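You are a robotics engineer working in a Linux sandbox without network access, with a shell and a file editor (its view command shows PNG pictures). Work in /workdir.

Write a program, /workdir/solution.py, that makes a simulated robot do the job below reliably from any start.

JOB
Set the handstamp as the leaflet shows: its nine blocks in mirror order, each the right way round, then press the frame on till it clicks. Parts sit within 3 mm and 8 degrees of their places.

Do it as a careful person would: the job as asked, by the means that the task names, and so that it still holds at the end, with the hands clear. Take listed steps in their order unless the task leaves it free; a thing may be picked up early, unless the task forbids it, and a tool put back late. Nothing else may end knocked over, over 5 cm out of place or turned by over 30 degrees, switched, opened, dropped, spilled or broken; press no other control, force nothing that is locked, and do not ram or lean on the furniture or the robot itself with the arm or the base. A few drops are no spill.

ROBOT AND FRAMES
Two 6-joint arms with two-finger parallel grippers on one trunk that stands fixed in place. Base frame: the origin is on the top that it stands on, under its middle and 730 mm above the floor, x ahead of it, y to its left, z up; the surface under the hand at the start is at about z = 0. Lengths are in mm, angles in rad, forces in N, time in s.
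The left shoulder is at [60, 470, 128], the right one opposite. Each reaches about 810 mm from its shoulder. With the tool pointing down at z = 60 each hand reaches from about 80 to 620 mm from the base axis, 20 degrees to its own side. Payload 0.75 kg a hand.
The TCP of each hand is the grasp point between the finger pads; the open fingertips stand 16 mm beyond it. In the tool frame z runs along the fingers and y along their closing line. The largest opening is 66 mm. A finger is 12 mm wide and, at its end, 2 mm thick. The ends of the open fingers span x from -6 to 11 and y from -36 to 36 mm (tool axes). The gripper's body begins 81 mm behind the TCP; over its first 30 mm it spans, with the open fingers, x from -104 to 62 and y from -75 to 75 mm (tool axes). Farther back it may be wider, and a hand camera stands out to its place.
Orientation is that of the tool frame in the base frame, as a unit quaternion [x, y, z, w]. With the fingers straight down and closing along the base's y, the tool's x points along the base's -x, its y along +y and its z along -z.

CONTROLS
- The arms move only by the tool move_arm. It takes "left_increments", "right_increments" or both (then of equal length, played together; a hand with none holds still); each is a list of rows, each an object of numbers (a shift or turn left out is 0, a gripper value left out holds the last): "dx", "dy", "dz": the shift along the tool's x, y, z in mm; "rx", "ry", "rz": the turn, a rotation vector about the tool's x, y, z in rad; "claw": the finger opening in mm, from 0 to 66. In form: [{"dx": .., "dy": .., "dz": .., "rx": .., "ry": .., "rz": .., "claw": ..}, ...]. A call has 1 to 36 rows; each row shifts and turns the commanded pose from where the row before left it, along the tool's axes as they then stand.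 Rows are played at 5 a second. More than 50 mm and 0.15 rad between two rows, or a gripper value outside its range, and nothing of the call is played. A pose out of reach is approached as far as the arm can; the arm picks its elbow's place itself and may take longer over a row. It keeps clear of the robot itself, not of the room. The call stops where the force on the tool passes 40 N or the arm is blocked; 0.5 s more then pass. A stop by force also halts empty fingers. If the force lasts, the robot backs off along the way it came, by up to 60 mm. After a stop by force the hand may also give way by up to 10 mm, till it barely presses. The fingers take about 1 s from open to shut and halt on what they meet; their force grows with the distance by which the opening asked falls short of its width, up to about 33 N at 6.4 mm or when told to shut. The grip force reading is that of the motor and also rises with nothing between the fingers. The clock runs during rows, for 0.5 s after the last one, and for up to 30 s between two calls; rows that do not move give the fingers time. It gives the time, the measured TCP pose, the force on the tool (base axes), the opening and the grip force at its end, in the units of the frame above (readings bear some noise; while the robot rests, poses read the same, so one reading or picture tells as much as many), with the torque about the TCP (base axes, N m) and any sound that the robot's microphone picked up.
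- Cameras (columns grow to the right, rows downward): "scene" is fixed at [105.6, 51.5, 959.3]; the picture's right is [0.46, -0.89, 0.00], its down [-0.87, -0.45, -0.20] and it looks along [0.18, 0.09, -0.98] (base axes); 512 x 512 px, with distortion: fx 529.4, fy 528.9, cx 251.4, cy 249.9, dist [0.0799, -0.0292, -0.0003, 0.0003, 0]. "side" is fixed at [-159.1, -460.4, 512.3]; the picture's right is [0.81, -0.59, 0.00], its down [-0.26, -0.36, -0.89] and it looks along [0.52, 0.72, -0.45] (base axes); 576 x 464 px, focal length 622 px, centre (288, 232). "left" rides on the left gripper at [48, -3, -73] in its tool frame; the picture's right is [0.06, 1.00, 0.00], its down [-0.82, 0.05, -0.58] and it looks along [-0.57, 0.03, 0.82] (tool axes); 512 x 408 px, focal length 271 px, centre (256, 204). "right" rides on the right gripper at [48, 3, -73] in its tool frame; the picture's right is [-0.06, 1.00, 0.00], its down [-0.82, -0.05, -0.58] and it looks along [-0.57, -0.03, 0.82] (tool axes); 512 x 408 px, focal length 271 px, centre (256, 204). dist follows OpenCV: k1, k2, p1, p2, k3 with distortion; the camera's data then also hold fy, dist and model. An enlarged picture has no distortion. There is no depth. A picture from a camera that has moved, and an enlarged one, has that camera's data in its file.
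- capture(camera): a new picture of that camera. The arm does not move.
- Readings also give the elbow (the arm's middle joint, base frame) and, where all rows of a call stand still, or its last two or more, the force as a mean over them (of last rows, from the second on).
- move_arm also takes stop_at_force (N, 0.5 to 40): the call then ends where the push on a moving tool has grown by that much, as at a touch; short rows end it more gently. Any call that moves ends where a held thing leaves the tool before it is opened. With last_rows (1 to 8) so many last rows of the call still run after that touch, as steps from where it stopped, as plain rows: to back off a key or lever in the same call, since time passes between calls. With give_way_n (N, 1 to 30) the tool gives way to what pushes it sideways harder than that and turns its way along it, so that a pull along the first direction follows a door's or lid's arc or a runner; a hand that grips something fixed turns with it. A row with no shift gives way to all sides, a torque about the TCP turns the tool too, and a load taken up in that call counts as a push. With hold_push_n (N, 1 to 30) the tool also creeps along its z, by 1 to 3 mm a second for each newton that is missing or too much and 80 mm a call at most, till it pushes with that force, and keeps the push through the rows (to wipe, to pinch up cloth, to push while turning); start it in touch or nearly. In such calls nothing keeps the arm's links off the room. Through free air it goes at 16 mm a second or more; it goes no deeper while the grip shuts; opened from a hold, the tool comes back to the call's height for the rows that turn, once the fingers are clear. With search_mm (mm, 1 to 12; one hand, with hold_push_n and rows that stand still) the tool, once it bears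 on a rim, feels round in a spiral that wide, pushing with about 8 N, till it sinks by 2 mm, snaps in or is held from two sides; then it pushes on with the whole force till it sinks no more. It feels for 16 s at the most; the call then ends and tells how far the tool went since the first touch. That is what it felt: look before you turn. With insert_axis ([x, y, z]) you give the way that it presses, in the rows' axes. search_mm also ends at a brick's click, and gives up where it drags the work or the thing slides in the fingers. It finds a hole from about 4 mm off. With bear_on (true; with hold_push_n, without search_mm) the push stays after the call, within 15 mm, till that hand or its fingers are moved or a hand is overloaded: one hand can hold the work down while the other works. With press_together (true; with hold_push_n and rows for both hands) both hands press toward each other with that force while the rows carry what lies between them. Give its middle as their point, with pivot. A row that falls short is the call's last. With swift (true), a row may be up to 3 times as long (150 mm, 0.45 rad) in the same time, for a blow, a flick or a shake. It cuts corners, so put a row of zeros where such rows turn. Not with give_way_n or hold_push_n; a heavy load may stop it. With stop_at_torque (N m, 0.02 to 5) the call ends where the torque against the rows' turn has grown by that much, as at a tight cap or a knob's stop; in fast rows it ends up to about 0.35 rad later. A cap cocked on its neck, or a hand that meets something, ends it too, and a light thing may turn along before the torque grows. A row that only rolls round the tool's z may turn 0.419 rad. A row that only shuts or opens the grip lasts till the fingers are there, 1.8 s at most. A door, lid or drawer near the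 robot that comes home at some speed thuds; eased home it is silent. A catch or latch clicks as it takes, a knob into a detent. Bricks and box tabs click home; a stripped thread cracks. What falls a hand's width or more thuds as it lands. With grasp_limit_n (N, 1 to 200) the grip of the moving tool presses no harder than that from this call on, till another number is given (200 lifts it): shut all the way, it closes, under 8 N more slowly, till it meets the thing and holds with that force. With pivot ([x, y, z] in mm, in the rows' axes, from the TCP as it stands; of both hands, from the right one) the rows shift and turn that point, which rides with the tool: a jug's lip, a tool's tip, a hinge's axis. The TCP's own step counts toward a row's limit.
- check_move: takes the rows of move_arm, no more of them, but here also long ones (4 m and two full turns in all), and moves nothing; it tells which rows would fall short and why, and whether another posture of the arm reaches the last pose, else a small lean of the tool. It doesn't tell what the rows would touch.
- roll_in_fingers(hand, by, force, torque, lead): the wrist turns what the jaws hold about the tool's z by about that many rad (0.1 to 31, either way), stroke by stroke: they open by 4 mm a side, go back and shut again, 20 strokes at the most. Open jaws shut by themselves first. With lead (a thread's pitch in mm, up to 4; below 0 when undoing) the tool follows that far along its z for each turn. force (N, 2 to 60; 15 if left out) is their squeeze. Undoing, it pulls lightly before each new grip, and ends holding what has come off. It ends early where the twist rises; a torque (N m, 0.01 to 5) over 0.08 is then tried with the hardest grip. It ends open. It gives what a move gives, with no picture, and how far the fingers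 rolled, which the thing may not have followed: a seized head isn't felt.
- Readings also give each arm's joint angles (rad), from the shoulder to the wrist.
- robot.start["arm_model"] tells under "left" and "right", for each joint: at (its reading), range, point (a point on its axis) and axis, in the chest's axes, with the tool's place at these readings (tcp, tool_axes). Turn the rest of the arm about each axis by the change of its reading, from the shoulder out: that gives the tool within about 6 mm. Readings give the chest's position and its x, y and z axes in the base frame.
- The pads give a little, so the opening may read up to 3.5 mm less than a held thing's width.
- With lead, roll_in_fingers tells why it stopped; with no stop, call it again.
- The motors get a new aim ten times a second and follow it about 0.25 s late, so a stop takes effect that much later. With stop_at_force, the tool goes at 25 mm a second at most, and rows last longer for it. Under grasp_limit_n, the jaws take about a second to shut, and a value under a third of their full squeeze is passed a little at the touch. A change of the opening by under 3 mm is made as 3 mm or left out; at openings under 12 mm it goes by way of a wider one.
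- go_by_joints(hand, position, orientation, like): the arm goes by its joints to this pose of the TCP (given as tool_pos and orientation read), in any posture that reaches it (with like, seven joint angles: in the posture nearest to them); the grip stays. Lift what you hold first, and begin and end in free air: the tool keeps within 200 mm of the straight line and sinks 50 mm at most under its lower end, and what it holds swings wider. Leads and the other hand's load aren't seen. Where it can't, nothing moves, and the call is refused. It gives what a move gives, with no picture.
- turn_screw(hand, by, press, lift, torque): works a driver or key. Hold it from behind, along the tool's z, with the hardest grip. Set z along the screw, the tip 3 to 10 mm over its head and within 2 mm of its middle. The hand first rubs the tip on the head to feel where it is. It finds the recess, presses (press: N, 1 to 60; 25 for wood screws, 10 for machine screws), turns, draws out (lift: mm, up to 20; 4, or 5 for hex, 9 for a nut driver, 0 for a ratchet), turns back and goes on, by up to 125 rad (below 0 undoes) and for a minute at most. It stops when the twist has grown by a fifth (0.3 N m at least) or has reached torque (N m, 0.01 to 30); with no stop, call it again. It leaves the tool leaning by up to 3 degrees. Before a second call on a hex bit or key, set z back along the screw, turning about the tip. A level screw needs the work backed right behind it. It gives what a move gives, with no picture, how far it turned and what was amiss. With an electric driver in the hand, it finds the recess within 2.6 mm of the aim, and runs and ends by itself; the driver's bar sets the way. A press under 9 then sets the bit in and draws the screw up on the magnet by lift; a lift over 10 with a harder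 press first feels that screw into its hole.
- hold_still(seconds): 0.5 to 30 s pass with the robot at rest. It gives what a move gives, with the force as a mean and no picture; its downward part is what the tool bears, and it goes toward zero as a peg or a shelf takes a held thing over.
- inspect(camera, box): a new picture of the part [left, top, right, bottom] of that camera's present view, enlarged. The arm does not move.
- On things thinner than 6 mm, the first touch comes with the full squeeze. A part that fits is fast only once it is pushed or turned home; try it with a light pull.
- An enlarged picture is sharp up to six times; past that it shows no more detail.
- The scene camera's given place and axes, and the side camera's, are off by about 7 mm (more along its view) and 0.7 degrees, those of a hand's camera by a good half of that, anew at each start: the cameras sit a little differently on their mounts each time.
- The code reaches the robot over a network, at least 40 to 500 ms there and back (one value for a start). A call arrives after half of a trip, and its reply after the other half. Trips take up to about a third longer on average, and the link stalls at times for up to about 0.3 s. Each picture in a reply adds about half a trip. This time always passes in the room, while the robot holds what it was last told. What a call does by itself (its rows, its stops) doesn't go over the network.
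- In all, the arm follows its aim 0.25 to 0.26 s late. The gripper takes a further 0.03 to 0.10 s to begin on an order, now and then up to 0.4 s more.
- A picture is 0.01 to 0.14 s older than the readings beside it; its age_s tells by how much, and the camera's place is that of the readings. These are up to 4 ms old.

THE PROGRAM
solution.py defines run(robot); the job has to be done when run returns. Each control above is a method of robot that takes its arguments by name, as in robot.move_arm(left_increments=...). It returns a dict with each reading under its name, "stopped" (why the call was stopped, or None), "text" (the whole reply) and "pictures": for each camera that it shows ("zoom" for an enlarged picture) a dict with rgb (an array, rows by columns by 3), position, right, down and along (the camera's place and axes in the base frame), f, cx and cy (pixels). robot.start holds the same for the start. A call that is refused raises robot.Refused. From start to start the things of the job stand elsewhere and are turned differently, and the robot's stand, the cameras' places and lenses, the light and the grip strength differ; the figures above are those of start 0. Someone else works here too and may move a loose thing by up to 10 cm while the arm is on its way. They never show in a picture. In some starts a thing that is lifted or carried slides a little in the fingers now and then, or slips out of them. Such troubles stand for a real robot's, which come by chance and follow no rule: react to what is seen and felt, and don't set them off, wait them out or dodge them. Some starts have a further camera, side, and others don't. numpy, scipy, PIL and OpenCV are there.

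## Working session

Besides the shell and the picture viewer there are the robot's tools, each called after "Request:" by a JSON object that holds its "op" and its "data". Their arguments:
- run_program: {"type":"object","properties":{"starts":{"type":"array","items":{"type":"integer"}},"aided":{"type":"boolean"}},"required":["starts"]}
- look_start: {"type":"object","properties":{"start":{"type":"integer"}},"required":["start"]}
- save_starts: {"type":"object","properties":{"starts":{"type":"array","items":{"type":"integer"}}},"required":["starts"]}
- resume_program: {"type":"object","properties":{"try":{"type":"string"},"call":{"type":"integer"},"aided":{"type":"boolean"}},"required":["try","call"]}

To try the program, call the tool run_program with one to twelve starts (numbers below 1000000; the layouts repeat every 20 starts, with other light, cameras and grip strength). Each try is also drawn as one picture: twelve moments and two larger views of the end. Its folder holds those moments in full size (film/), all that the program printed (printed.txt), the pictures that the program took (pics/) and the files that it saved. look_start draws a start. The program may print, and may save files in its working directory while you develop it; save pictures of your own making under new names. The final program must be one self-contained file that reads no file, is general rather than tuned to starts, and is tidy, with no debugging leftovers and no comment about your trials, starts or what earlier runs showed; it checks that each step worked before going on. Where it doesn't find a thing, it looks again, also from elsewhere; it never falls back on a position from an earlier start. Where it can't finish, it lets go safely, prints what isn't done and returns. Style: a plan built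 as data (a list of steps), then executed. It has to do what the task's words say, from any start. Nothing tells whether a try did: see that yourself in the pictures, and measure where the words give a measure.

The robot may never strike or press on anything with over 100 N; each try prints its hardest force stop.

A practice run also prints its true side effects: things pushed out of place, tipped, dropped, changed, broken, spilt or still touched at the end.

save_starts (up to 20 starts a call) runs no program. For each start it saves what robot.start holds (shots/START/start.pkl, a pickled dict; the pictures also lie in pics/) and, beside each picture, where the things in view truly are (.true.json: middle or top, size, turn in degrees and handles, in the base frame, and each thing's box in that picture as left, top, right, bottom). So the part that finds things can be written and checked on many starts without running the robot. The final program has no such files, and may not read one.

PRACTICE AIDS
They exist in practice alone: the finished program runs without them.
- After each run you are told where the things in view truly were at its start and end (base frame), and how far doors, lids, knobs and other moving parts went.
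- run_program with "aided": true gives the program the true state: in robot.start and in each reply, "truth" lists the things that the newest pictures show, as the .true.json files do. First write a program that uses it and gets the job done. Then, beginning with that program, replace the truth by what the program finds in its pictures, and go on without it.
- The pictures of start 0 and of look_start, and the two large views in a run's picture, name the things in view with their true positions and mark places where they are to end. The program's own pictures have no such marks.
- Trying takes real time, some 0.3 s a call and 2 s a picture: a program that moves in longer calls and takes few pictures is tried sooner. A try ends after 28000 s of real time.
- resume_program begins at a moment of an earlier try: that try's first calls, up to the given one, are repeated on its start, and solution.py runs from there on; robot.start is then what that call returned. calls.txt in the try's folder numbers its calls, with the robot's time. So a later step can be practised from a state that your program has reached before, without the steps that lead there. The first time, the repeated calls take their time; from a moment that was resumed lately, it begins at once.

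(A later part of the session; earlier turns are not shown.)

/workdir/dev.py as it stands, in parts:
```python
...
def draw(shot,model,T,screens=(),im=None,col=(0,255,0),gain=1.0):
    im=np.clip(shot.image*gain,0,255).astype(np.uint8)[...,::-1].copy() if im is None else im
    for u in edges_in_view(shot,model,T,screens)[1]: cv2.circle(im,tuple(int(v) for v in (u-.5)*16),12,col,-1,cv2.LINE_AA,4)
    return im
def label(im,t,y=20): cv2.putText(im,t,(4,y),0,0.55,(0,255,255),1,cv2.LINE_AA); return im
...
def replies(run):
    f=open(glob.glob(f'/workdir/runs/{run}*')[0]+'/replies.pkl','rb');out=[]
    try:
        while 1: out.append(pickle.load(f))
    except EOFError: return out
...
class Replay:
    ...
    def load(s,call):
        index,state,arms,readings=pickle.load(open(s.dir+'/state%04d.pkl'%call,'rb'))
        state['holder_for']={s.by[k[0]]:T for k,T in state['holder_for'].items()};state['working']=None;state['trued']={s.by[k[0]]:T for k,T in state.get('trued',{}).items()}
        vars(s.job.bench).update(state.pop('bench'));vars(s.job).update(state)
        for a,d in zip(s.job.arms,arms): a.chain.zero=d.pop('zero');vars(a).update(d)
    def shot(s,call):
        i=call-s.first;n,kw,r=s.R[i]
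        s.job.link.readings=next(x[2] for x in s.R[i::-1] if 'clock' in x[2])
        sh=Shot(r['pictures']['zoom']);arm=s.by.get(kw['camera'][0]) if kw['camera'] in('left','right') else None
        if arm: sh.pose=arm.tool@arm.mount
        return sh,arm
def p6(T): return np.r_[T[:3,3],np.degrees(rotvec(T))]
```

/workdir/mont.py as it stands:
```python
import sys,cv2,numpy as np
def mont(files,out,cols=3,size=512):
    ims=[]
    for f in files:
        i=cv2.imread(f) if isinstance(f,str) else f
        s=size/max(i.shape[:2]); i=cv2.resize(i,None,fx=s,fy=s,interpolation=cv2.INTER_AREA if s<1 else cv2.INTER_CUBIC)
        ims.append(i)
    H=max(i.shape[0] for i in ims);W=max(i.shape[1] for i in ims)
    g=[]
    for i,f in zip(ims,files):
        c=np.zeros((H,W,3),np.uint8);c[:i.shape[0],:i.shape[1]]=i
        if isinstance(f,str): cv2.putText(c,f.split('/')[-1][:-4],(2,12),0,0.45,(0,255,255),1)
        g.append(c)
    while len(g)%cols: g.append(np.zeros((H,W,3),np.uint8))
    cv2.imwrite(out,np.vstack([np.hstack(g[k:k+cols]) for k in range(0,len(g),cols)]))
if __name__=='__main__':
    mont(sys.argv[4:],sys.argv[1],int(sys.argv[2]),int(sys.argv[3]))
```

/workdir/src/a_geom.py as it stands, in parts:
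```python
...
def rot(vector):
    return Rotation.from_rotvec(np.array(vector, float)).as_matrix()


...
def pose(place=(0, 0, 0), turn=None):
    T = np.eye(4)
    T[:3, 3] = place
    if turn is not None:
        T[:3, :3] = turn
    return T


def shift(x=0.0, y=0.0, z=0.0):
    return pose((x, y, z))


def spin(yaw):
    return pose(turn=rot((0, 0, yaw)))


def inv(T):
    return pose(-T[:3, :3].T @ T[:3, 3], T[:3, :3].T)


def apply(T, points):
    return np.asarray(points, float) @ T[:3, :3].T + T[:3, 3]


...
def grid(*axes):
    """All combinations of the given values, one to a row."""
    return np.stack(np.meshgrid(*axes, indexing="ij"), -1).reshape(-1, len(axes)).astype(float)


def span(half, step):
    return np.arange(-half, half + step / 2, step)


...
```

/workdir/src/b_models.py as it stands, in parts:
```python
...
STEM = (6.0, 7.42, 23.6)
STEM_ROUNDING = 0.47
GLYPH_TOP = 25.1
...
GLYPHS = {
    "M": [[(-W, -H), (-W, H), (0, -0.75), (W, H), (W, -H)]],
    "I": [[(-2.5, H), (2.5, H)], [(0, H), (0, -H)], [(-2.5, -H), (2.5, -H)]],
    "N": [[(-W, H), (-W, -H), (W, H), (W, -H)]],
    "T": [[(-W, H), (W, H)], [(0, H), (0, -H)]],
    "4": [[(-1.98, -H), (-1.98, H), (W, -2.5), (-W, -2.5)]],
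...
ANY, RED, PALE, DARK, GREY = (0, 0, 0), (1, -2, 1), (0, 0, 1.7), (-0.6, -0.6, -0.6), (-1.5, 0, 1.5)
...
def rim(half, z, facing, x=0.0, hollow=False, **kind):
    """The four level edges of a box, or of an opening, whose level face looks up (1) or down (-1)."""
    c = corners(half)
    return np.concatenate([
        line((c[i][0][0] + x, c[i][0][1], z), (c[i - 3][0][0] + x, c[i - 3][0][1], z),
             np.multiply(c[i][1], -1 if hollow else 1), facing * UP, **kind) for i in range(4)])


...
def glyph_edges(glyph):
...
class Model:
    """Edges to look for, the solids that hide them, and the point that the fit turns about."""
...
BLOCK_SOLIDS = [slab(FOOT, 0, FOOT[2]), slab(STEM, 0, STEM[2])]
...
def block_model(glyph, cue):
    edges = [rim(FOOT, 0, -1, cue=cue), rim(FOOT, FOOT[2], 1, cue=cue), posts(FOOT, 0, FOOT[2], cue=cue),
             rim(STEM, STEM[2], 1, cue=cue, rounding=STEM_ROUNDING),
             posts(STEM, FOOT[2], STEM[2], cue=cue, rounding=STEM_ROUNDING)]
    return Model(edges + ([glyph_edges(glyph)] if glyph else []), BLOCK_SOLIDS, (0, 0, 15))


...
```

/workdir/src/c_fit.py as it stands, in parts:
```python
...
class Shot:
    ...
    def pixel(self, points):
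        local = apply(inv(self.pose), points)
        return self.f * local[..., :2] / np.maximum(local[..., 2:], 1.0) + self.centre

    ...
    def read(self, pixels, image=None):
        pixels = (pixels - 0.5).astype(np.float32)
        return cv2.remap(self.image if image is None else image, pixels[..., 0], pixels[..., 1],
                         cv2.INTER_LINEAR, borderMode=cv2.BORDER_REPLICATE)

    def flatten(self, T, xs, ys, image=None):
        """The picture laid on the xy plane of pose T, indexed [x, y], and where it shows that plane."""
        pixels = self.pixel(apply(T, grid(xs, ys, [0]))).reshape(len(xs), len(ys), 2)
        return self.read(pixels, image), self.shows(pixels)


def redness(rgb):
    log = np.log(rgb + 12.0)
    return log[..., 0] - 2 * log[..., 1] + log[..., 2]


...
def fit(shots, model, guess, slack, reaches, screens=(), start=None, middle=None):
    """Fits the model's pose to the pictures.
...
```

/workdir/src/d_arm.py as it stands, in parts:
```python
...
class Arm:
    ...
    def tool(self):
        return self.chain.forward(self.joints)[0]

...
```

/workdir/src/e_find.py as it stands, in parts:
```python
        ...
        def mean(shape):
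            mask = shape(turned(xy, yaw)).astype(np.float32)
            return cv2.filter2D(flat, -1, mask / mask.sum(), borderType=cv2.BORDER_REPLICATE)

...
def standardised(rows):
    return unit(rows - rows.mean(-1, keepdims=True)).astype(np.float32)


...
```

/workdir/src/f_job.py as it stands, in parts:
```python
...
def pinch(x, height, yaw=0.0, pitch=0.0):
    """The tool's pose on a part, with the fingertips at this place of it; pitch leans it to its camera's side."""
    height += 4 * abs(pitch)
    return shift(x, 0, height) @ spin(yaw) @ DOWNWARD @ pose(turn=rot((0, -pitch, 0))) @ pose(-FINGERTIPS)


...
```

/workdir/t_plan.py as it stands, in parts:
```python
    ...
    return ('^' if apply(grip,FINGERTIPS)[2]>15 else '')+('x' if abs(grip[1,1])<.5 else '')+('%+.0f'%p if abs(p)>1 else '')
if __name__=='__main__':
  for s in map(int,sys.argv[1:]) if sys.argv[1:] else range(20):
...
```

Request:
{"op": "run_program", "data": {"starts": [100,101,109,110,111,112,113,114,115,116], "aided": true}}

```text
start 100: the program ran to its end; ended at 750 s after 547 calls; force stops 0; side effects: none; picture: runs/022_start100/film.png
truly, at the start (base frame, mm): letter m block middle [384.0, 278.0, 23.0], turned 3.0 degrees; letter i block middle [321.0, -3.0, 23.0], turned -73.0 degrees; letter n block middle [274.0, -56.0, 23.0], turned -176.0 degrees; letter t block middle [255.0, 295.0, 23.0], turned -99.0 degrees; figure four block middle [320.0, -115.0, 23.0], turned -79.0 degrees; figure seven block middle [255.0, 240.0, 23.0], turned -84.0 degrees; figure two block middle [334.0, 323.0, 23.0], turned 41.0 degrees; figure three block middle [331.0, 243.0, 23.0], turned -54.0 degrees; figure eight block middle [255.0, -115.0, 23.0],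 turned -87.0 degrees; retaining frame middle [420.0, 35.0, 15.0], turned -114.0 degrees; type holder middle [270.0, 90.0, 40.0], turned -90.0 degrees; letter k block middle [320.0, -170.0, 23.0], turned -96.0 degrees; figure six block middle [255.0, -170.0, 23.0], turned -83.0 degrees; type board middle [330.0, 90.0, 27.0], turned -90.0 degrees; letter a block middle [255.0, 350.0, 23.0], turned -76.0 degrees; handstamp leaflet middle [614.0, 106.0, 133.0], turned -93.0 degrees
truly, at the end (base frame, mm): letter m block middle [270.0, 26.0, 64.0], turned -90.0 degrees; letter i block middle [270.0, 42.0, 64.0], turned -90.0 degrees; letter n block middle [270.0, 57.0, 64.0], turned 90.0 degrees; letter t block middle [270.0, 72.0, 64.0], turned -90.0 degrees; figure four block middle [270.0, 95.0, 64.0], turned -90.0 degrees; figure seven block middle [270.0, 110.0, 64.0], turned -90.0 degrees; figure two block middle [270.0, 126.0, 64.0], turned -90.0 degrees; figure three block middle [270.0, 140.0, 64.0], turned -90.0 degrees; figure eight block middle [270.0, 155.0, 64.0], turned -90.0 degrees; retaining frame middle [270.0, 91.0, 66.0], turned -90.0 degrees; letter a block middle [255.0, 350.0, 23.0], turned -76.0 degrees; letter k block middle [320.0, -170.0, 23.0], turned -96.0 degrees; figure six block middle [255.0, -170.0, 23.0], turned -83.0 degrees; type holder middle [270.0, 91.0, 40.0], turned -90.0 degrees; type board middle [330.0, 90.0, 27.0], turned -90.0 degrees
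The stamp is set and its frame has clicked on.

start 101: the program ran to its end; ended at 921 s after 558 calls; force stops 0; side effects: none; picture: runs/022_start101/film.png
truly, at the start (base frame, mm): letter m block middle [407.0, 123.0, 23.0], turned -130.0 degrees; letter i block middle [336.0, -175.0, 23.0], turned -161.0 degrees; letter n block middle [271.0, -187.0, 23.0], turned -31.0 degrees; letter t block middle [255.0, 145.0, 23.0], turned -99.0 degrees; figure four block middle [322.0, -229.0, 23.0], turned -10.0 degrees; figure seven block middle [279.0, 60.0, 23.0], turned 12.0 degrees; figure two block middle [320.0, 200.0, 23.0], turned -80.0 degrees; figure three block middle [342.0, 52.0, 23.0], turned 175.0 degrees; figure eight block middle [248.0, -245.0, 23.0], turned 171.0 degrees; retaining frame middle [397.0, -133.0, 15.0], turned 94.0 degrees; letter k block middle [320.0, -320.0, 23.0], turned -96.0 degrees; figure six block middle [255.0, -320.0, 23.0], turned -83.0 degrees; type holder middle [270.0, -60.0, 40.0], turned -90.0 degrees; letter a block middle [255.0, 200.0, 23.0], turned -76.0 degrees; type board middle [330.0, -60.0, 27.0], turned -90.0 degrees; handstamp leaflet middle [589.0, -163.0, 133.0], turned -90.0 degrees
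truly, at the end (base frame, mm): letter m block middle [270.0, -124.0, 64.0], turned -90.0 degrees; letter i block middle [270.0, -109.0, 64.0], turned 91.0 degrees; letter n block middle [270.0, -93.0, 64.0], turned -90.0 degrees; letter t block middle [270.0, -78.0, 64.0], turned -90.0 degrees; figure four block middle [270.0, -55.0, 64.0], turned -90.0 degrees; figure seven block middle [270.0, -40.0, 64.0], turned -90.0 degrees; figure two block middle [270.0, -25.0, 64.0], turned -90.0 degrees; figure three block middle [270.0, -9.0, 64.0], turned -90.0 degrees; figure eight block middle [270.0, 6.0, 64.0], turned 90.0 degrees; retaining frame middle [270.0, -59.0, 66.0], turned 90.0 degrees; letter k block middle [320.0, -320.0, 23.0], turned -96.0 degrees; figure six block middle [255.0, -320.0, 23.0], turned -83.0 degrees; letter a block middle [255.0, 200.0, 23.0], turned -76.0 degrees; tasting tray middle [345.0, 785.0, 14.0], turned -90.0 degrees; handstamp leaflet middle [589.0, -163.0, 133.0], turned -90.0 degrees
The stamp is set and its frame has clicked on.

start 109: the program ran to its end; ended at 144 s after 118 calls; force stops 0; side effects: none; picture: runs/022_start109/film.png
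truly, at the start (base frame, mm): letter m block middle [325.0, 167.0, 23.0], turned -166.0 degrees; letter i block middle [338.0, -114.0, 23.0], turned 180.0 degrees; letter n block middle [205.0, -160.0, 23.0], turned -102.0 degrees; letter t block middle [205.0, 195.0, 23.0], turned -99.0 degrees; figure four block middle [323.0, -176.0, 23.0], turned 72.0 degrees; figure seven block middle [205.0, 140.0, 23.0], turned -84.0 degrees; figure two block middle [279.0, 313.0, 23.0], turned -38.0 degrees; figure three block middle [261.0, 119.0, 23.0], turned 108.0 degrees; figure eight block middle [227.0, -216.0, 23.0], turned -2.0 degrees; retaining frame middle [378.0, 15.0, 15.0], turned -77.0 degrees; handstamp leaflet middle [537.0, 65.0, 133.0], turned -92.0 degrees; type holder middle [220.0, -10.0, 40.0], turned -90.0 degrees; type board middle [280.0, -10.0, 27.0], turned -90.0 degrees; letter k block middle [270.0, -270.0, 23.0], turned -96.0 degrees; figure six block middle [205.0, -270.0, 23.0], turned -83.0 degrees; letter a block middle [205.0, 250.0, 23.0], turned -76.0 degrees
truly, at the end (base frame, mm): letter m block middle [325.0, 167.0, 23.0], turned -166.0 degrees; letter i block middle [338.0, -114.0, 23.0], turned 180.0 degrees; letter n block middle [205.0, -160.0, 23.0], turned -102.0 degrees; letter t block middle [205.0, 195.0, 23.0], turned -99.0 degrees; figure four block middle [323.0, -176.0, 23.0], turned 72.0 degrees; figure seven block middle [205.0, 140.0, 23.0], turned -84.0 degrees; figure two block middle [279.0, 313.0, 23.0], turned -38.0 degrees; figure three block middle [261.0, 119.0, 23.0], turned 108.0 degrees; figure eight block middle [227.0, -216.0, 23.0], turned -2.0 degrees; retaining frame middle [378.0, 15.0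, 15.0], turned -77.0 degrees; letter k block middle [270.0, -270.0, 23.0], turned -96.0 degrees; figure six block middle [205.0, -270.0, 23.0], turned -83.0 degrees; letter a block middle [205.0, 250.0, 23.0], turned -76.0 degrees; tasting tray middle [295.0, 835.0, 14.0], turned -90.0 degrees
set block M: block M is not seen clearly
set block M: block M is not seen clearly
set block M: block M is not seen clearly
set block M: block M is not seen clearly
set block M: block M is not seen clearly
Not done: set block M; set block I; set block N; set block T; set block 4; set block 7; set block 2; set block 3; set block 8; check the row; lay the frame on; press the frame till it clicks; check the stamp with the hands clear

start 110: the program ran to its end; ended at 262 s after 165 calls; force stops 0; side effects: none; picture: runs/022_start110/film.png
truly, at the start (base frame, mm): letter m block middle [330.0, 157.0, 23.0], turned 169.0 degrees; letter i block middle [266.0, -97.0, 23.0], turned -114.0 degrees; letter n block middle [205.0, -210.0, 23.0], turned -102.0 degrees; letter t block middle [222.0, 139.0, 23.0], turned 91.0 degrees; figure four block middle [307.0, -239.0, 23.0], turned 146.0 degrees; figure seven block middle [205.0, 90.0, 23.0], turned -84.0 degrees; figure two block middle [262.0, 255.0, 23.0], turned 35.0 degrees; figure three block middle [259.0, 102.0, 23.0], turned -132.0 degrees; figure eight block middle [204.0, -288.0, 23.0], turned -131.0 degrees; retaining frame middle [358.0, 3.0, 15.0], turned -114.0 degrees; letter k block middle [270.0, -320.0, 23.0], turned -96.0 degrees; type holder middle [220.0, -60.0, 40.0], turned -90.0 degrees; figure six block middle [205.0, -320.0, 23.0], turned -83.0 degrees; type board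 middle [280.0, -60.0, 27.0], turned -90.0 degrees; letter a block middle [205.0, 200.0, 23.0], turned -76.0 degrees; handstamp leaflet middle [567.0, -158.0, 133.0], turned -90.0 degrees
truly, at the end (base frame, mm): letter m block middle [220.0, -125.0, 64.0], turned -90.0 degrees; letter i block middle [266.0, -97.0, 23.0], turned -114.0 degrees; letter n block middle [205.0, -210.0, 23.0], turned -102.0 degrees; letter t block middle [222.0, 139.0, 23.0], turned 91.0 degrees; figure four block middle [307.0, -239.0, 23.0], turned 146.0 degrees; figure seven block middle [205.0, 90.0, 23.0], turned -84.0 degrees; figure two block middle [262.0, 255.0, 23.0], turned 35.0 degrees; figure three block middle [259.0, 102.0, 23.0], turned -132.0 degrees; figure eight block middle [204.0, -288.0, 23.0], turned -131.0 degrees; retaining frame middle [358.0, 3.0, 15.0], turned -114.0 degrees; letter k block middle [270.0, -320.0, 23.0], turned -96.0 degrees; figure six block middle [205.0, -320.0, 23.0], turned -83.0 degrees; letter a block middle [205.0, 200.0, 23.0], turned -76.0 degrees
set block I: block I is not where it was
set block I: block I is not where it was
set block I: block I is not where it was
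set block I: block I is not where it was
set block I: block I is not where it was
Not done: set block I; set block N; set block T; set block 4; set block 7; set block 2; set block 3; set block 8; check the row; lay the frame on; press the frame till it clicks; check the stamp with the hands clear

start 111: the program ran to its end; ended at 202 s after 124 calls; force stops 0; side effects: none; picture: runs/022_start111/film.png
truly, at the start (base frame, mm): letter m block middle [300.0, 143.0, 23.0], turned 73.0 degrees; letter i block middle [333.0, -118.0, 23.0], turned -143.0 degrees; letter n block middle [220.0, -128.0, 23.0], turned -95.0 degrees; letter t block middle [205.0, 195.0, 23.0], turned -99.0 degrees; figure four block middle [270.0, -215.0, 23.0], turned -79.0 degrees; figure seven block middle [220.0, 108.0, 23.0], turned -27.0 degrees; figure two block middle [294.0, 317.0, 23.0], turned 37.0 degrees; figure three block middle [256.0, 105.0, 23.0], turned 37.0 degrees; figure eight block middle [230.0, -225.0, 23.0], turned -117.0 degrees; retaining frame middle [381.0, 9.0, 15.0], turned -102.0 degrees; type holder middle [220.0, -10.0, 40.0], turned -90.0 degrees; type board middle [280.0, -10.0, 27.0], turned -90.0 degrees; handstamp leaflet middle [560.0, 71.0, 133.0], turned -95.0 degrees; letter k block middle [270.0, -270.0, 23.0], turned -96.0 degrees; figure six block middle [205.0, -270.0, 23.0], turned -83.0 degrees; letter a block middle [205.0, 250.0, 23.0], turned -76.0 degrees
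truly, at the end (base frame, mm): letter m block middle [300.0, 143.0, 23.0], turned 73.0 degrees; letter i block middle [333.0, -118.0, 23.0], turned -143.0 degrees; letter n block middle [220.0, -128.0, 23.0], turned -95.0 degrees; letter t block middle [205.0, 195.0, 23.0], turned -99.0 degrees; figure four block middle [270.0, -215.0, 23.0], turned -79.0 degrees; figure seven block middle [220.0, 108.0, 23.0], turned -27.0 degrees; figure two block middle [294.0, 317.0, 23.0], turned 37.0 degrees; figure three block middle [256.0, 105.0, 23.0], turned 37.0 degrees; figure eight block middle [230.0, -225.0, 23.0], turned -117.0 degrees; retaining frame middle [381.0, 9.0, 15.0], turned -102.0 degrees; letter k block middle [270.0, -270.0, 23.0], turned -96.0 degrees; letter a block middle [205.0, 250.0, 23.0], turned -76.0 degrees; figure six block middle [205.0, -270.0, 23.0], turned -83.0 degrees; tasting tray middle [295.0, 835.0, 14.0], turned -90.0 degrees
set block M: block M is not seen clearly
set block M: block M is not seen clearly
set block M: block M is not seen clearly
set block M: block M is not seen clearly
set block M: block M is not seen clearly
Not done: set block M; set block I; set block N; set block T; set block 4; set block 7; set block 2; set block 3; set block 8; check the row; lay the frame on; press the frame till it clicks; check the stamp with the hands clear

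start 112: the program ran to its end; ended at 787 s after 511 calls; force stops 0; side effects: none; picture: runs/022_start112/film.png
truly, at the start (base frame, mm): letter m block middle [352.0, 128.0, 23.0], turned 51.0 degrees; letter i block middle [274.0, -191.0, 23.0], turned 50.0 degrees; letter n block middle [196.0, -214.0, 23.0], turned 73.0 degrees; letter t block middle [236.0, 159.0, 23.0], turned 106.0 degrees; figure four block middle [270.0, -265.0, 23.0], turned -79.0 degrees; figure seven block middle [219.0, 108.0, 23.0], turned -31.0 degrees; figure two block middle [274.0, 255.0, 23.0], turned 107.0 degrees; figure three block middle [285.0, 99.0, 23.0], turned 87.0 degrees; figure eight block middle [247.0, -231.0, 23.0], turned 88.0 degrees; retaining frame middle [309.0, -25.0, 15.0], turned 105.0 degrees; letter k block middle [270.0, -320.0, 23.0], turned -96.0 degrees; handstamp leaflet middle [563.0, -119.0, 133.0], turned -92.0 degrees; type holder middle [220.0, -60.0, 40.0], turned -90.0 degrees; type board middle [280.0, -60.0, 27.0], turned -90.0 degrees; letter a block middle [205.0, 200.0, 23.0], turned -76.0 degrees; figure six block middle [205.0, -320.0, 23.0], turned -83.0 degrees
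truly, at the end (base frame, mm): letter m block middle [220.0, -124.0, 64.0], turned -90.0 degrees; letter i block middle [220.0, -109.0, 64.0], turned -90.0 degrees; letter n block middle [220.0, -94.0, 64.0], turned -90.0 degrees; letter t block middle [220.0, -78.0, 64.0], turned -90.0 degrees; figure four block middle [220.0, -55.0, 64.0], turned -90.0 degrees; figure seven block middle [220.0, -40.0, 64.0], turned -90.0 degrees; figure two block middle [220.0, -25.0, 64.0], turned -90.0 degrees; figure three block middle [220.0, -10.0, 64.0], turned -90.0 degrees; figure eight block middle [221.0, 5.0, 64.0], turned 90.0 degrees; retaining frame middle [220.0, -59.0, 66.0], turned 90.0 degrees; letter k block middle [270.0, -320.0, 23.0], turned -96.0 degrees; figure six block middle [205.0, -320.0, 23.0], turned -83.0 degrees; letter a block middle [205.0, 200.0, 23.0], turned -76.0 degrees; tasting tray middle [295.0, 785.0, 14.0], turned -90.0 degrees
The stamp is set and its frame has clicked on.

start 113: the program ran to its end; ended at 883 s after 607 calls; force stops 0; side effects: none; picture: runs/022_start113/film.png
truly, at the start (base frame, mm): letter m block middle [428.0, 63.0, 23.0], turned 107.0 degrees; letter i block middle [364.0, -293.0, 23.0], turned -95.0 degrees; letter n block middle [277.0, -279.0, 23.0], turned -140.0 degrees; letter t block middle [287.0, 118.0, 23.0], turned -129.0 degrees; figure four block middle [320.0, -315.0, 23.0], turned -79.0 degrees; figure seven block middle [283.0, 17.0, 23.0], turned 31.0 degrees; figure two block middle [320.0, 150.0, 23.0], turned -80.0 degrees; figure three block middle [318.0, -53.0, 23.0], turned 84.0 degrees; figure eight block middle [255.0, -315.0, 23.0], turned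 -87.0 degrees; retaining frame middle [411.0, -79.0, 15.0], turned 97.0 degrees; letter k block middle [320.0, -370.0, 23.0], turned -96.0 degrees; figure six block middle [255.0, -370.0, 23.0], turned -83.0 degrees; type holder middle [270.0, -110.0, 40.0], turned -90.0 degrees; type board middle [330.0, -110.0, 27.0], turned -90.0 degrees; tasting tray middle [345.0, 735.0, 14.0], turned -90.0 degrees; handstamp leaflet middle [626.0, -159.0, 133.0], turned -91.0 degrees
truly, at the end (base frame, mm): letter m block middle [270.0, -173.0, 64.0], turned -90.0 degrees; letter i block middle [270.0, -158.0, 64.0], turned 90.0 degrees; letter n block middle [270.0, -143.0, 64.0], turned 90.0 degrees; letter t block middle [270.0, -128.0, 64.0], turned -90.0 degrees; figure four block middle [270.0, -105.0, 64.0], turned -90.0 degrees; figure seven block middle [271.0, -90.0, 64.0], turned -90.0 degrees; figure two block middle [271.0, -75.0, 64.0], turned -90.0 degrees; figure three block middle [271.0, -60.0, 64.0], turned -90.0 degrees; figure eight block middle [271.0, -44.0, 64.0], turned -90.0 degrees; retaining frame middle [270.0, -109.0, 66.0], turned 90.0 degrees; letter k block middle [320.0, -370.0, 23.0], turned -96.0 degrees; figure six block middle [255.0, -370.0, 23.0], turned -83.0 degrees; tasting tray middle [345.0, 735.0, 14.0], turned -90.0 degrees; letter a block middle [255.0, 150.0, 23.0], turned -76.0 degrees; type holder middle [270.0, -109.0, 40.0], turned -90.0 degrees; type board middle [330.0, -110.0, 27.0], turned -90.0 degrees
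set block T: block T does not stand in its pocket
The stamp is set and its frame has clicked on.

start 114: the program ran to its end; ended at 920 s after 595 calls; force stops 0; side effects: none; picture: runs/022_start114/film.png
truly, at the start (base frame, mm): letter m block middle [330.0, 203.0, 23.0], turned -12.0 degrees; letter i block middle [264.0, -104.0, 23.0], turned -178.0 degrees; letter n block middle [228.0, -178.0, 23.0], turned -21.0 degrees; letter t block middle [205.0, 195.0, 23.0], turned -99.0 degrees; figure four block middle [311.0, -200.0, 23.0], turned -56.0 degrees; figure seven block middle [205.0, 140.0, 23.0], turned -84.0 degrees; figure two block middle [257.0, 269.0, 23.0], turned 137.0 degrees; figure three block middle [270.0, 140.0, 23.0], turned -8.0 degrees; figure eight block middle [205.0, -215.0, 23.0], turned -87.0 degrees; retaining frame middle [379.0, 63.0, 15.0], turned 74.0 degrees; letter k block middle [270.0, -270.0, 23.0], turned -96.0 degrees; type holder middle [220.0, -10.0, 40.0], turned -90.0 degrees; type board middle [280.0, -10.0, 27.0], turned -90.0 degrees; figure six block middle [205.0, -270.0, 23.0], turned -83.0 degrees; letter a block middle [205.0, 250.0, 23.0], turned -76.0 degrees; handstamp leaflet middle [572.0, -35.0, 133.0], turned -90.0 degrees
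truly, at the end (base frame, mm): letter m block middle [221.0, -76.0, 64.0], turned -90.0 degrees; letter i block middle [221.0, -60.0, 64.0], turned 90.0 degrees; letter n block middle [221.0, -45.0, 64.0], turned -90.0 degrees; letter t block middle [221.0, -30.0, 64.0], turned -90.0 degrees; figure four block middle [221.0, -7.0, 64.0], turned -91.0 degrees; figure seven block middle [221.0, 8.0, 64.0], turned -90.0 degrees; figure two block middle [220.0, 23.0, 64.0], turned -90.0 degrees; figure three block middle [221.0, 38.0, 64.0], turned -90.0 degrees; figure eight block middle [221.0, 53.0, 64.0], turned -90.0 degrees; retaining frame middle [221.0, -11.0, 66.0], turned 90.0 degrees; letter k block middle [270.0, -270.0, 23.0], turned -96.0 degrees; figure six block middle [205.0, -270.0, 23.0], turned -83.0 degrees; letter a block middle [205.0, 250.0, 23.0], turned -76.0 degrees
set block 7: block 7 does not stand in its pocket
The stamp is set and its frame has clicked on.

start 115: the program ran to its end; ended at 231 s after 166 calls; force stops 0; side effects: none; picture: runs/022_start115/film.png
truly, at the start (base frame, mm): letter m block middle [365.0, 172.0, 23.0], turned 165.0 degrees; letter i block middle [268.0, -69.0, 23.0], turned -96.0 degrees; letter n block middle [201.0, -152.0, 23.0], turned -168.0 degrees; letter t block middle [227.0, 198.0, 23.0], turned 126.0 degrees; figure four block middle [340.0, -167.0, 23.0], turned 150.0 degrees; figure seven block middle [205.0, 140.0, 23.0], turned -84.0 degrees; figure two block middle [315.0, 245.0, 23.0], turned -74.0 degrees; figure three block middle [330.0, 66.0, 23.0], turned -56.0 degrees; figure eight block middle [202.0, -242.0, 23.0], turned -91.0 degrees; retaining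 frame middle [365.0, -44.0, 15.0], turned 59.0 degrees; letter k block middle [270.0, -270.0, 23.0], turned -96.0 degrees; figure six block middle [205.0, -270.0, 23.0], turned -83.0 degrees; type holder middle [220.0, -10.0, 40.0], turned -90.0 degrees; type board middle [280.0, -10.0, 27.0], turned -90.0 degrees; handstamp leaflet middle [542.0, -147.0, 133.0], turned -90.0 degrees; letter a block middle [205.0, 250.0, 23.0], turned -76.0 degrees
truly, at the end (base frame, mm): letter m block middle [220.0, -75.0, 64.0], turned -90.0 degrees; letter i block middle [268.0, -69.0, 23.0], turned -96.0 degrees; letter n block middle [201.0, -152.0, 23.0], turned -168.0 degrees; letter t block middle [227.0, 198.0, 23.0], turned 126.0 degrees; figure four block middle [340.0, -167.0, 23.0], turned 150.0 degrees; figure seven block middle [205.0, 140.0, 23.0], turned -84.0 degrees; figure two block middle [315.0, 245.0, 23.0], turned -74.0 degrees; figure three block middle [330.0, 66.0, 23.0], turned -56.0 degrees; figure eight block middle [202.0, -242.0, 23.0], turned -91.0 degrees; retaining frame middle [365.0, -44.0, 15.0], turned 59.0 degrees; letter k block middle [270.0, -270.0, 23.0], turned -96.0 degrees; figure six block middle [205.0, -270.0, 23.0], turned -83.0 degrees; letter a block middle [205.0, 250.0, 23.0], turned -76.0 degrees; handstamp leaflet middle [542.0, -147.0, 133.0], turned -90.0 degrees
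set block I: block I is not where it was
set block I: block I is not where it was
set block I: block I is not where it was
set block I: block I is not where it was
set block I: block I is not where it was
Not done: set block I; set block N; set block T; set block 4; set block 7; set block 2; set block 3; set block 8; check the row; lay the frame on; press the frame till it clicks; check the stamp with the hands clear

start 116: the program ran to its end; ended at 1034 s after 576 calls; force stops 0; side effects: none; picture: runs/022_start116/film.png
truly, at the start (base frame, mm): letter m block middle [373.0, 186.0, 23.0], turned 129.0 degrees; letter i block middle [317.0, -102.0, 23.0], turned 122.0 degrees; letter n block middle [255.0, -160.0, 23.0], turned -102.0 degrees; letter t block middle [255.0, 195.0, 23.0], turned -99.0 degrees; figure four block middle [340.0, -219.0, 23.0], turned 140.0 degrees; figure seven block middle [255.0, 140.0, 23.0], turned -84.0 degrees; figure two block middle [292.0, 238.0, 23.0], turned -135.0 degrees; figure three block middle [347.0, 32.0, 23.0], turned 46.0 degrees; figure eight block middle [263.0, -191.0, 23.0], turned 16.0 degrees; retaining frame middle [409.0, -68.0, 15.0], turned 85.0 degrees; type holder middle [270.0, -10.0, 40.0], turned -90.0 degrees; letter k block middle [320.0, -270.0, 23.0], turned -96.0 degrees; figure six block middle [255.0, -270.0, 23.0], turned -83.0 degrees; type board middle [330.0, -10.0, 27.0], turned -90.0 degrees; letter a block middle [255.0, 250.0, 23.0], turned -76.0 degrees; handstamp leaflet middle [615.0, -66.0, 133.0], turned -89.0 degrees
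truly, at the end (base frame, mm): letter m block middle [271.0, -74.0, 64.0], turned -90.0 degrees; letter i block middle [271.0, -58.0, 64.0], turned -90.0 degrees; letter n block middle [271.0, -44.0, 64.0], turned 90.0 degrees; letter t block middle [271.0, -28.0, 64.0], turned -90.0 degrees; figure four block middle [270.0, -5.0, 64.0], turned -90.0 degrees; figure seven block middle [271.0, 10.0, 64.0], turned -90.0 degrees; figure two block middle [270.0, 25.0, 64.0], turned -90.0 degrees; figure three block middle [271.0, 41.0, 64.0], turned -90.0 degrees; figure eight block middle [270.0, 56.0, 64.0], turned -90.0 degrees; retaining frame middle [270.0, -9.0, 66.0], turned 90.0 degrees; letter k block middle [320.0, -270.0, 23.0], turned -96.0 degrees; figure six block middle [255.0, -270.0, 23.0], turned -83.0 degrees; letter a block middle [255.0, 250.0, 23.0], turned -76.0 degrees; tasting tray middle [345.0, 835.0, 14.0], turned -90.0 degrees
The stamp is set and its frame has clicked on.
```

```bash
cd /workdir; cat > xs.py <<'E'
import sys,re
from dev import *
def grab(run,calls):
    f=open(glob.glob(f'runs/{run}*')[0]+'/replies.pkl','rb');out=[]
    for i in range(max(calls)+1):
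        n,kw,r=pickle.load(f)
        if i in calls:
            p=glob.glob(f'runs/{run}*')[0]+'/f%04d.jpg'%i
            out.append(label(cv2.imread(p) if os.path.exists(p) else r['pictures']['zoom']['rgb'][...,::-1].copy(),'%s c%d'%(run[-3:],i),45))
    return out
if __name__=='__main__':
    ims=[]
    for a in sys.argv[3:]:
        run,cs=a.split(':');run=run.replace('/','_start');ims+=grab(run,[int(c) for c in cs.split(',')])
    mont(ims,'v/a.png',int(sys.argv[1]),int(sys.argv[2]))
E
for s in 109 110 111 115; do grep -B3 -m1 SETBACK runs/022_start$s/log.txt | grep -v " truth"| cut -c1-170;  grep plan_block runs/022_start$s/log.txt | tail -1; done; for s in 113 114; do grep -B3 -m1 SETBACK runs/022_start$s/log.txt | cut -c1-170; done
```

```text
  57.3 c43 > set_block M
  57.3 c43   plan_block M left [12.  0.  0.] True clear 30.0 
  57.3 c43 > pick l M 22.8 20
  64.3 c45 SETBACK sight_block block M is not seen clearly ht_block:0.69/0.58/139
 126.2 c115   plan_block M left [12.  0.  0.] True clear 30.0 
 132.2 c81   free_spot r I [ 336.07 -205.43  -89.82] 
 132.2 c81 > pick r I 20.0 20
 147.9 c85   sight_block r I 25 d [ 6.29  4.87  3.91 -0.4 ] tip [ -4.39 -15.01 106.04   6.48  -4.77  90.46] ht_block:0.93/0.97/148
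 151.0 c87 SETBACK sight_block block I is not where it was 
 236.3 c159   plan_block I right [12.8  -9.   89.67] False clear 3.0 
  77.5 c48 > set_block M
  77.5 c48   plan_block M left [ 12.8  -11.46   0.  ] True clear 20.4 
  77.5 c48 > pick l M 22.8 20
  89.5 c51 SETBACK sight_block block M is not seen clearly ht_block:0.76/0.59/144
 175.6 c121   plan_block M left [ 12.8  -11.46   0.  ] True clear 20.4 
 106.5 c70   free_spot r I [311.2    3.85 -90.15] 
 106.5 c70 > pick r I 20.0 20
 121.9 c74   sight_block r I 25 d [ 2.99  5.85  2.48 -1.23] tip [ -2.04   1.4  105.55  -2.76   3.4   91.14] ht_block:0.95/0.87/145
 124.7 c76 SETBACK sight_block block I is not where it was 
 207.0 c160   plan_block I right [12.  0. 90.] False clear 5.0 
 387.2 c241 truth T [ 270. -128.   64.  -90.    0.]
 387.2 c241   grip 23 (22.9, 0.1) 
 389.6 c243   sight_block l T 8 d [-4.93 -0.2   3.96  2.32] tip [  3.56  -0.07  33.73  -1.73 -24.66  -2.61] ht_block:0.73/0.86/111
 389.6 c243 SETBACK seat_block block T does not stand in its pocket 
 202.4 c120 > seat_block r N
 205.6 c121 truth N [ 226. -176.  123.  -21.    0.]
 210.2 c122 truth N [218. -44. 117. -89.   2.]
 210.2 c123 SETBACK sight_pocket block N has moved in the fingers t_pocket:0.81/0.81/68
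```

```bash
cd /workdir && grep -B1 "does not stand" runs/022_start114/log.txt | cut -c1-170;  python3 xs.py 3 440 022/109:45 022/111:51 022/110:87 022/115:76 022/113:243 022/114:$(grep "does not stand" runs/022_start114/log.txt | sed 's/.* c\([0-9]*\) .*/\1/')
```

```text
 428.0 c248   sight_block l 7 8 d [-4.2  -2.01  5.57  0.39] tip [ 2.19 -0.14 30.67  2.78 -3.88 -0.47] ht_block:0.79/0.94/126
 428.0 c248 SETBACK seat_block block 7 does not stand in its pocket 
```

View /workdir/v/a.png

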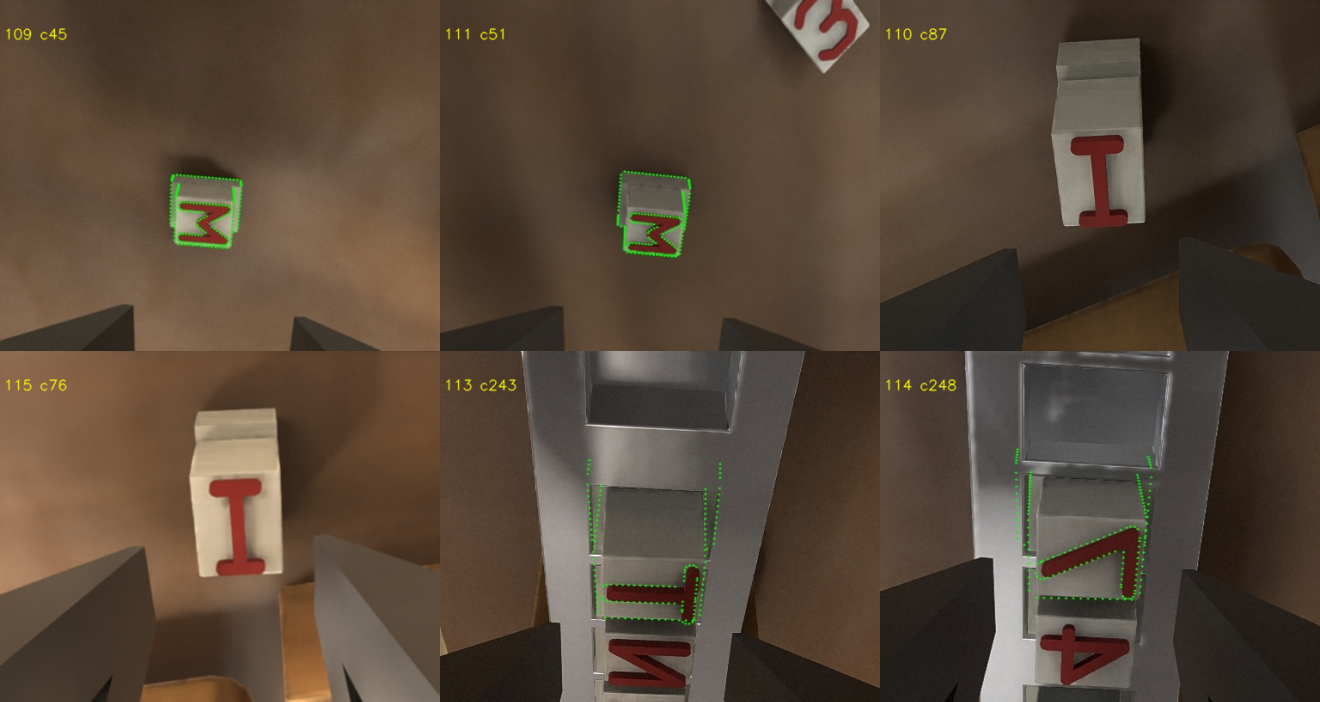

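```bash
cd /workdir && cat > t_sb.py <<'E'
from dev import *
import re
# replays every sight_block of the logged runs
def looks(run):
    rp=Replay(run);sts=sorted(int(f[-8:-4]) for f in glob.glob(rp.dir+'/state*'));prev=''
    for l in open(rp.dir+'/log.txt'):
        m=re.search(r'c(\d+)   sight_block . (\w) (\d+) d \[(.*?)\] tip \[(.*?)\]',l)
        if m:
            c=int(m.group(1));rp.load(max(s for s in sts if s<c));s,arm=rp.shot(c);v=np.array(m.group(5).split(),float)
            T=arm.tool@inv(pinch(0,0))@inv(pose(v[:3],rot(np.radians(v[3:]))))
            yield rp,c,m.group(2),int(m.group(3)),s,arm,T,np.array(m.group(4).split(),float),'grip 2' in prev
        if ' truth ' not in l.lower(): prev=l
def scores(rd,shot,T):
    log=np.log(shot.image+12);red=np.minimum(redness(shot.image),2*(log[...,0]-log[...,1])).clip(0)
    plane=T@shift(z=GLYPH_TOP-.4);places=grid(span(3.5,.5),span(3.5,.5))
    px=shot.pixel(apply(plane,np.pad(places[:,None]+rd.patch,((0,0),(0,0),(0,1)))))
    sc=(standardised(shot.read(px,red))@rd.templates.T).max(0).reshape(12,72).max(1);return dict(zip(GLYPHS,sc))
if __name__=='__main__':
  for run,c0 in(('022_start110',85),('022_start115',74)):
    for rp,c,g,reach,s,arm,T,d,seat in looks(run):
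        if c==c0:
            s2,_=rp.shot(c+2);print(run,{k:(round(float(v[0]),2),p6(inv(T)@v[1])[:2]) for k,v in rp.job.reader.read(s2,T,(13,13)).items()},{k:round(float(v),2) for k,v in scores(rp.job.reader,s2,T).items()})
  rows=[]
  for run in ['022_start113','022_start114','022_start116','022_start100']:
    for rp,c,g,reach,s,arm,T,d,seat in looks(run):
        if seat and T[2,3]>35:
            soles=T@inv(pose(d[:3],rot((0,0,np.radians(d[3])))));m=Model([glyph_edges(g),rim(STEM,STEM[2],1,cue=PALE,rounding=STEM_ROUNDING)],BLOCK_SOLIDS,(0,0,GLYPH_TOP))
            r=rp.job.reader.read(s,soles,(13,13))[g][1];r=r if r[:3,0]@soles[:3,0]>0 else r@spin(np.pi)
            F=fit([s],m,r,(5,5,10,.04,.04,.1),(2,1.4,.9,.5),arm.fingers);top=inv(soles@shift(z=25))@F.pose@shift(z=25)
            rows.append([*d[:3],*top[:3,3],*(inv(soles)@r)[:2,3],F.red])
  rows=np.array(rows);print(len(rows),'\nmean',rows.mean(0),'\nsd',rows.std(0),'\nmin',rows.min(0),'\nmax',rows.max(0))
E
python3 t_sb.py; grep -h "sight_block . . 25" runs/022*/log.txt | sed 's/.*ht_block://' | awk -F/ '{print $2}' | sort -n | head -12 | tr '\n' ' '
```

```text
022_start110 {} {'M': 0.41, 'I': 0.47, 'N': 0.38, 'T': 0.56, '4': 0.53, '7': 0.54, '2': 0.45, '3': 0.41, '8': 0.33, 'K': 0.57, 'A': 0.5, '6': 0.37}
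022_start115 {} {'M': 0.4, 'I': 0.61, 'N': 0.42, 'T': 0.59, '4': 0.53, '7': 0.57, '2': 0.43, '3': 0.42, '8': 0.34, 'K': 0.58, 'A': 0.48, '6': 0.36}
36 
mean [-0.34 -0.11 -0.39 -0.3  -0.12 -0.46 -0.63 -0.13  0.99] 
sd [1.24 0.94 1.41 1.29 0.93 1.51 0.83 0.97 0.02] 
min [-4.93 -2.01 -2.95 -5.25 -2.05 -3.29 -3.   -2.    0.91] 
max [1.23 1.37 5.57 1.3  1.36 5.68 0.5  1.5  1.  ]
0.69 0.75 0.76 0.79 0.81 0.81 0.83 0.86 0.86 0.87 0.87 0.87 
```

```bash
cd /workdir && cat > t_x.py <<'E'
from t_sb import *
ims=[]
for run,c0 in(('022_start110',85),('022_start115',74)):
    for rp,c,g,reach,s,arm,T,d,seat in looks(run):
        if c==c0:
            s2,_=rp.shot(c+2);log=np.log(s2.image+12);red=np.minimum(redness(s2.image),2*(log[...,0]-log[...,1])).clip(0)
            flat,seen=s2.flatten(T@shift(z=24.7),span(13,.1),span(13,.1),red);ims+=[draw(s2,block_model(g,PALE),T),cv2.cvtColor((flat*150).clip(0,255).astype(np.uint8),cv2.COLOR_GRAY2BGR)]
            print(flat.max(),np.median(flat))
mont(ims,'v/a.png',4,330)
E
python3 t_x.py
```

```text
1.029648 0.0019257516
0.8301741 0.0
```

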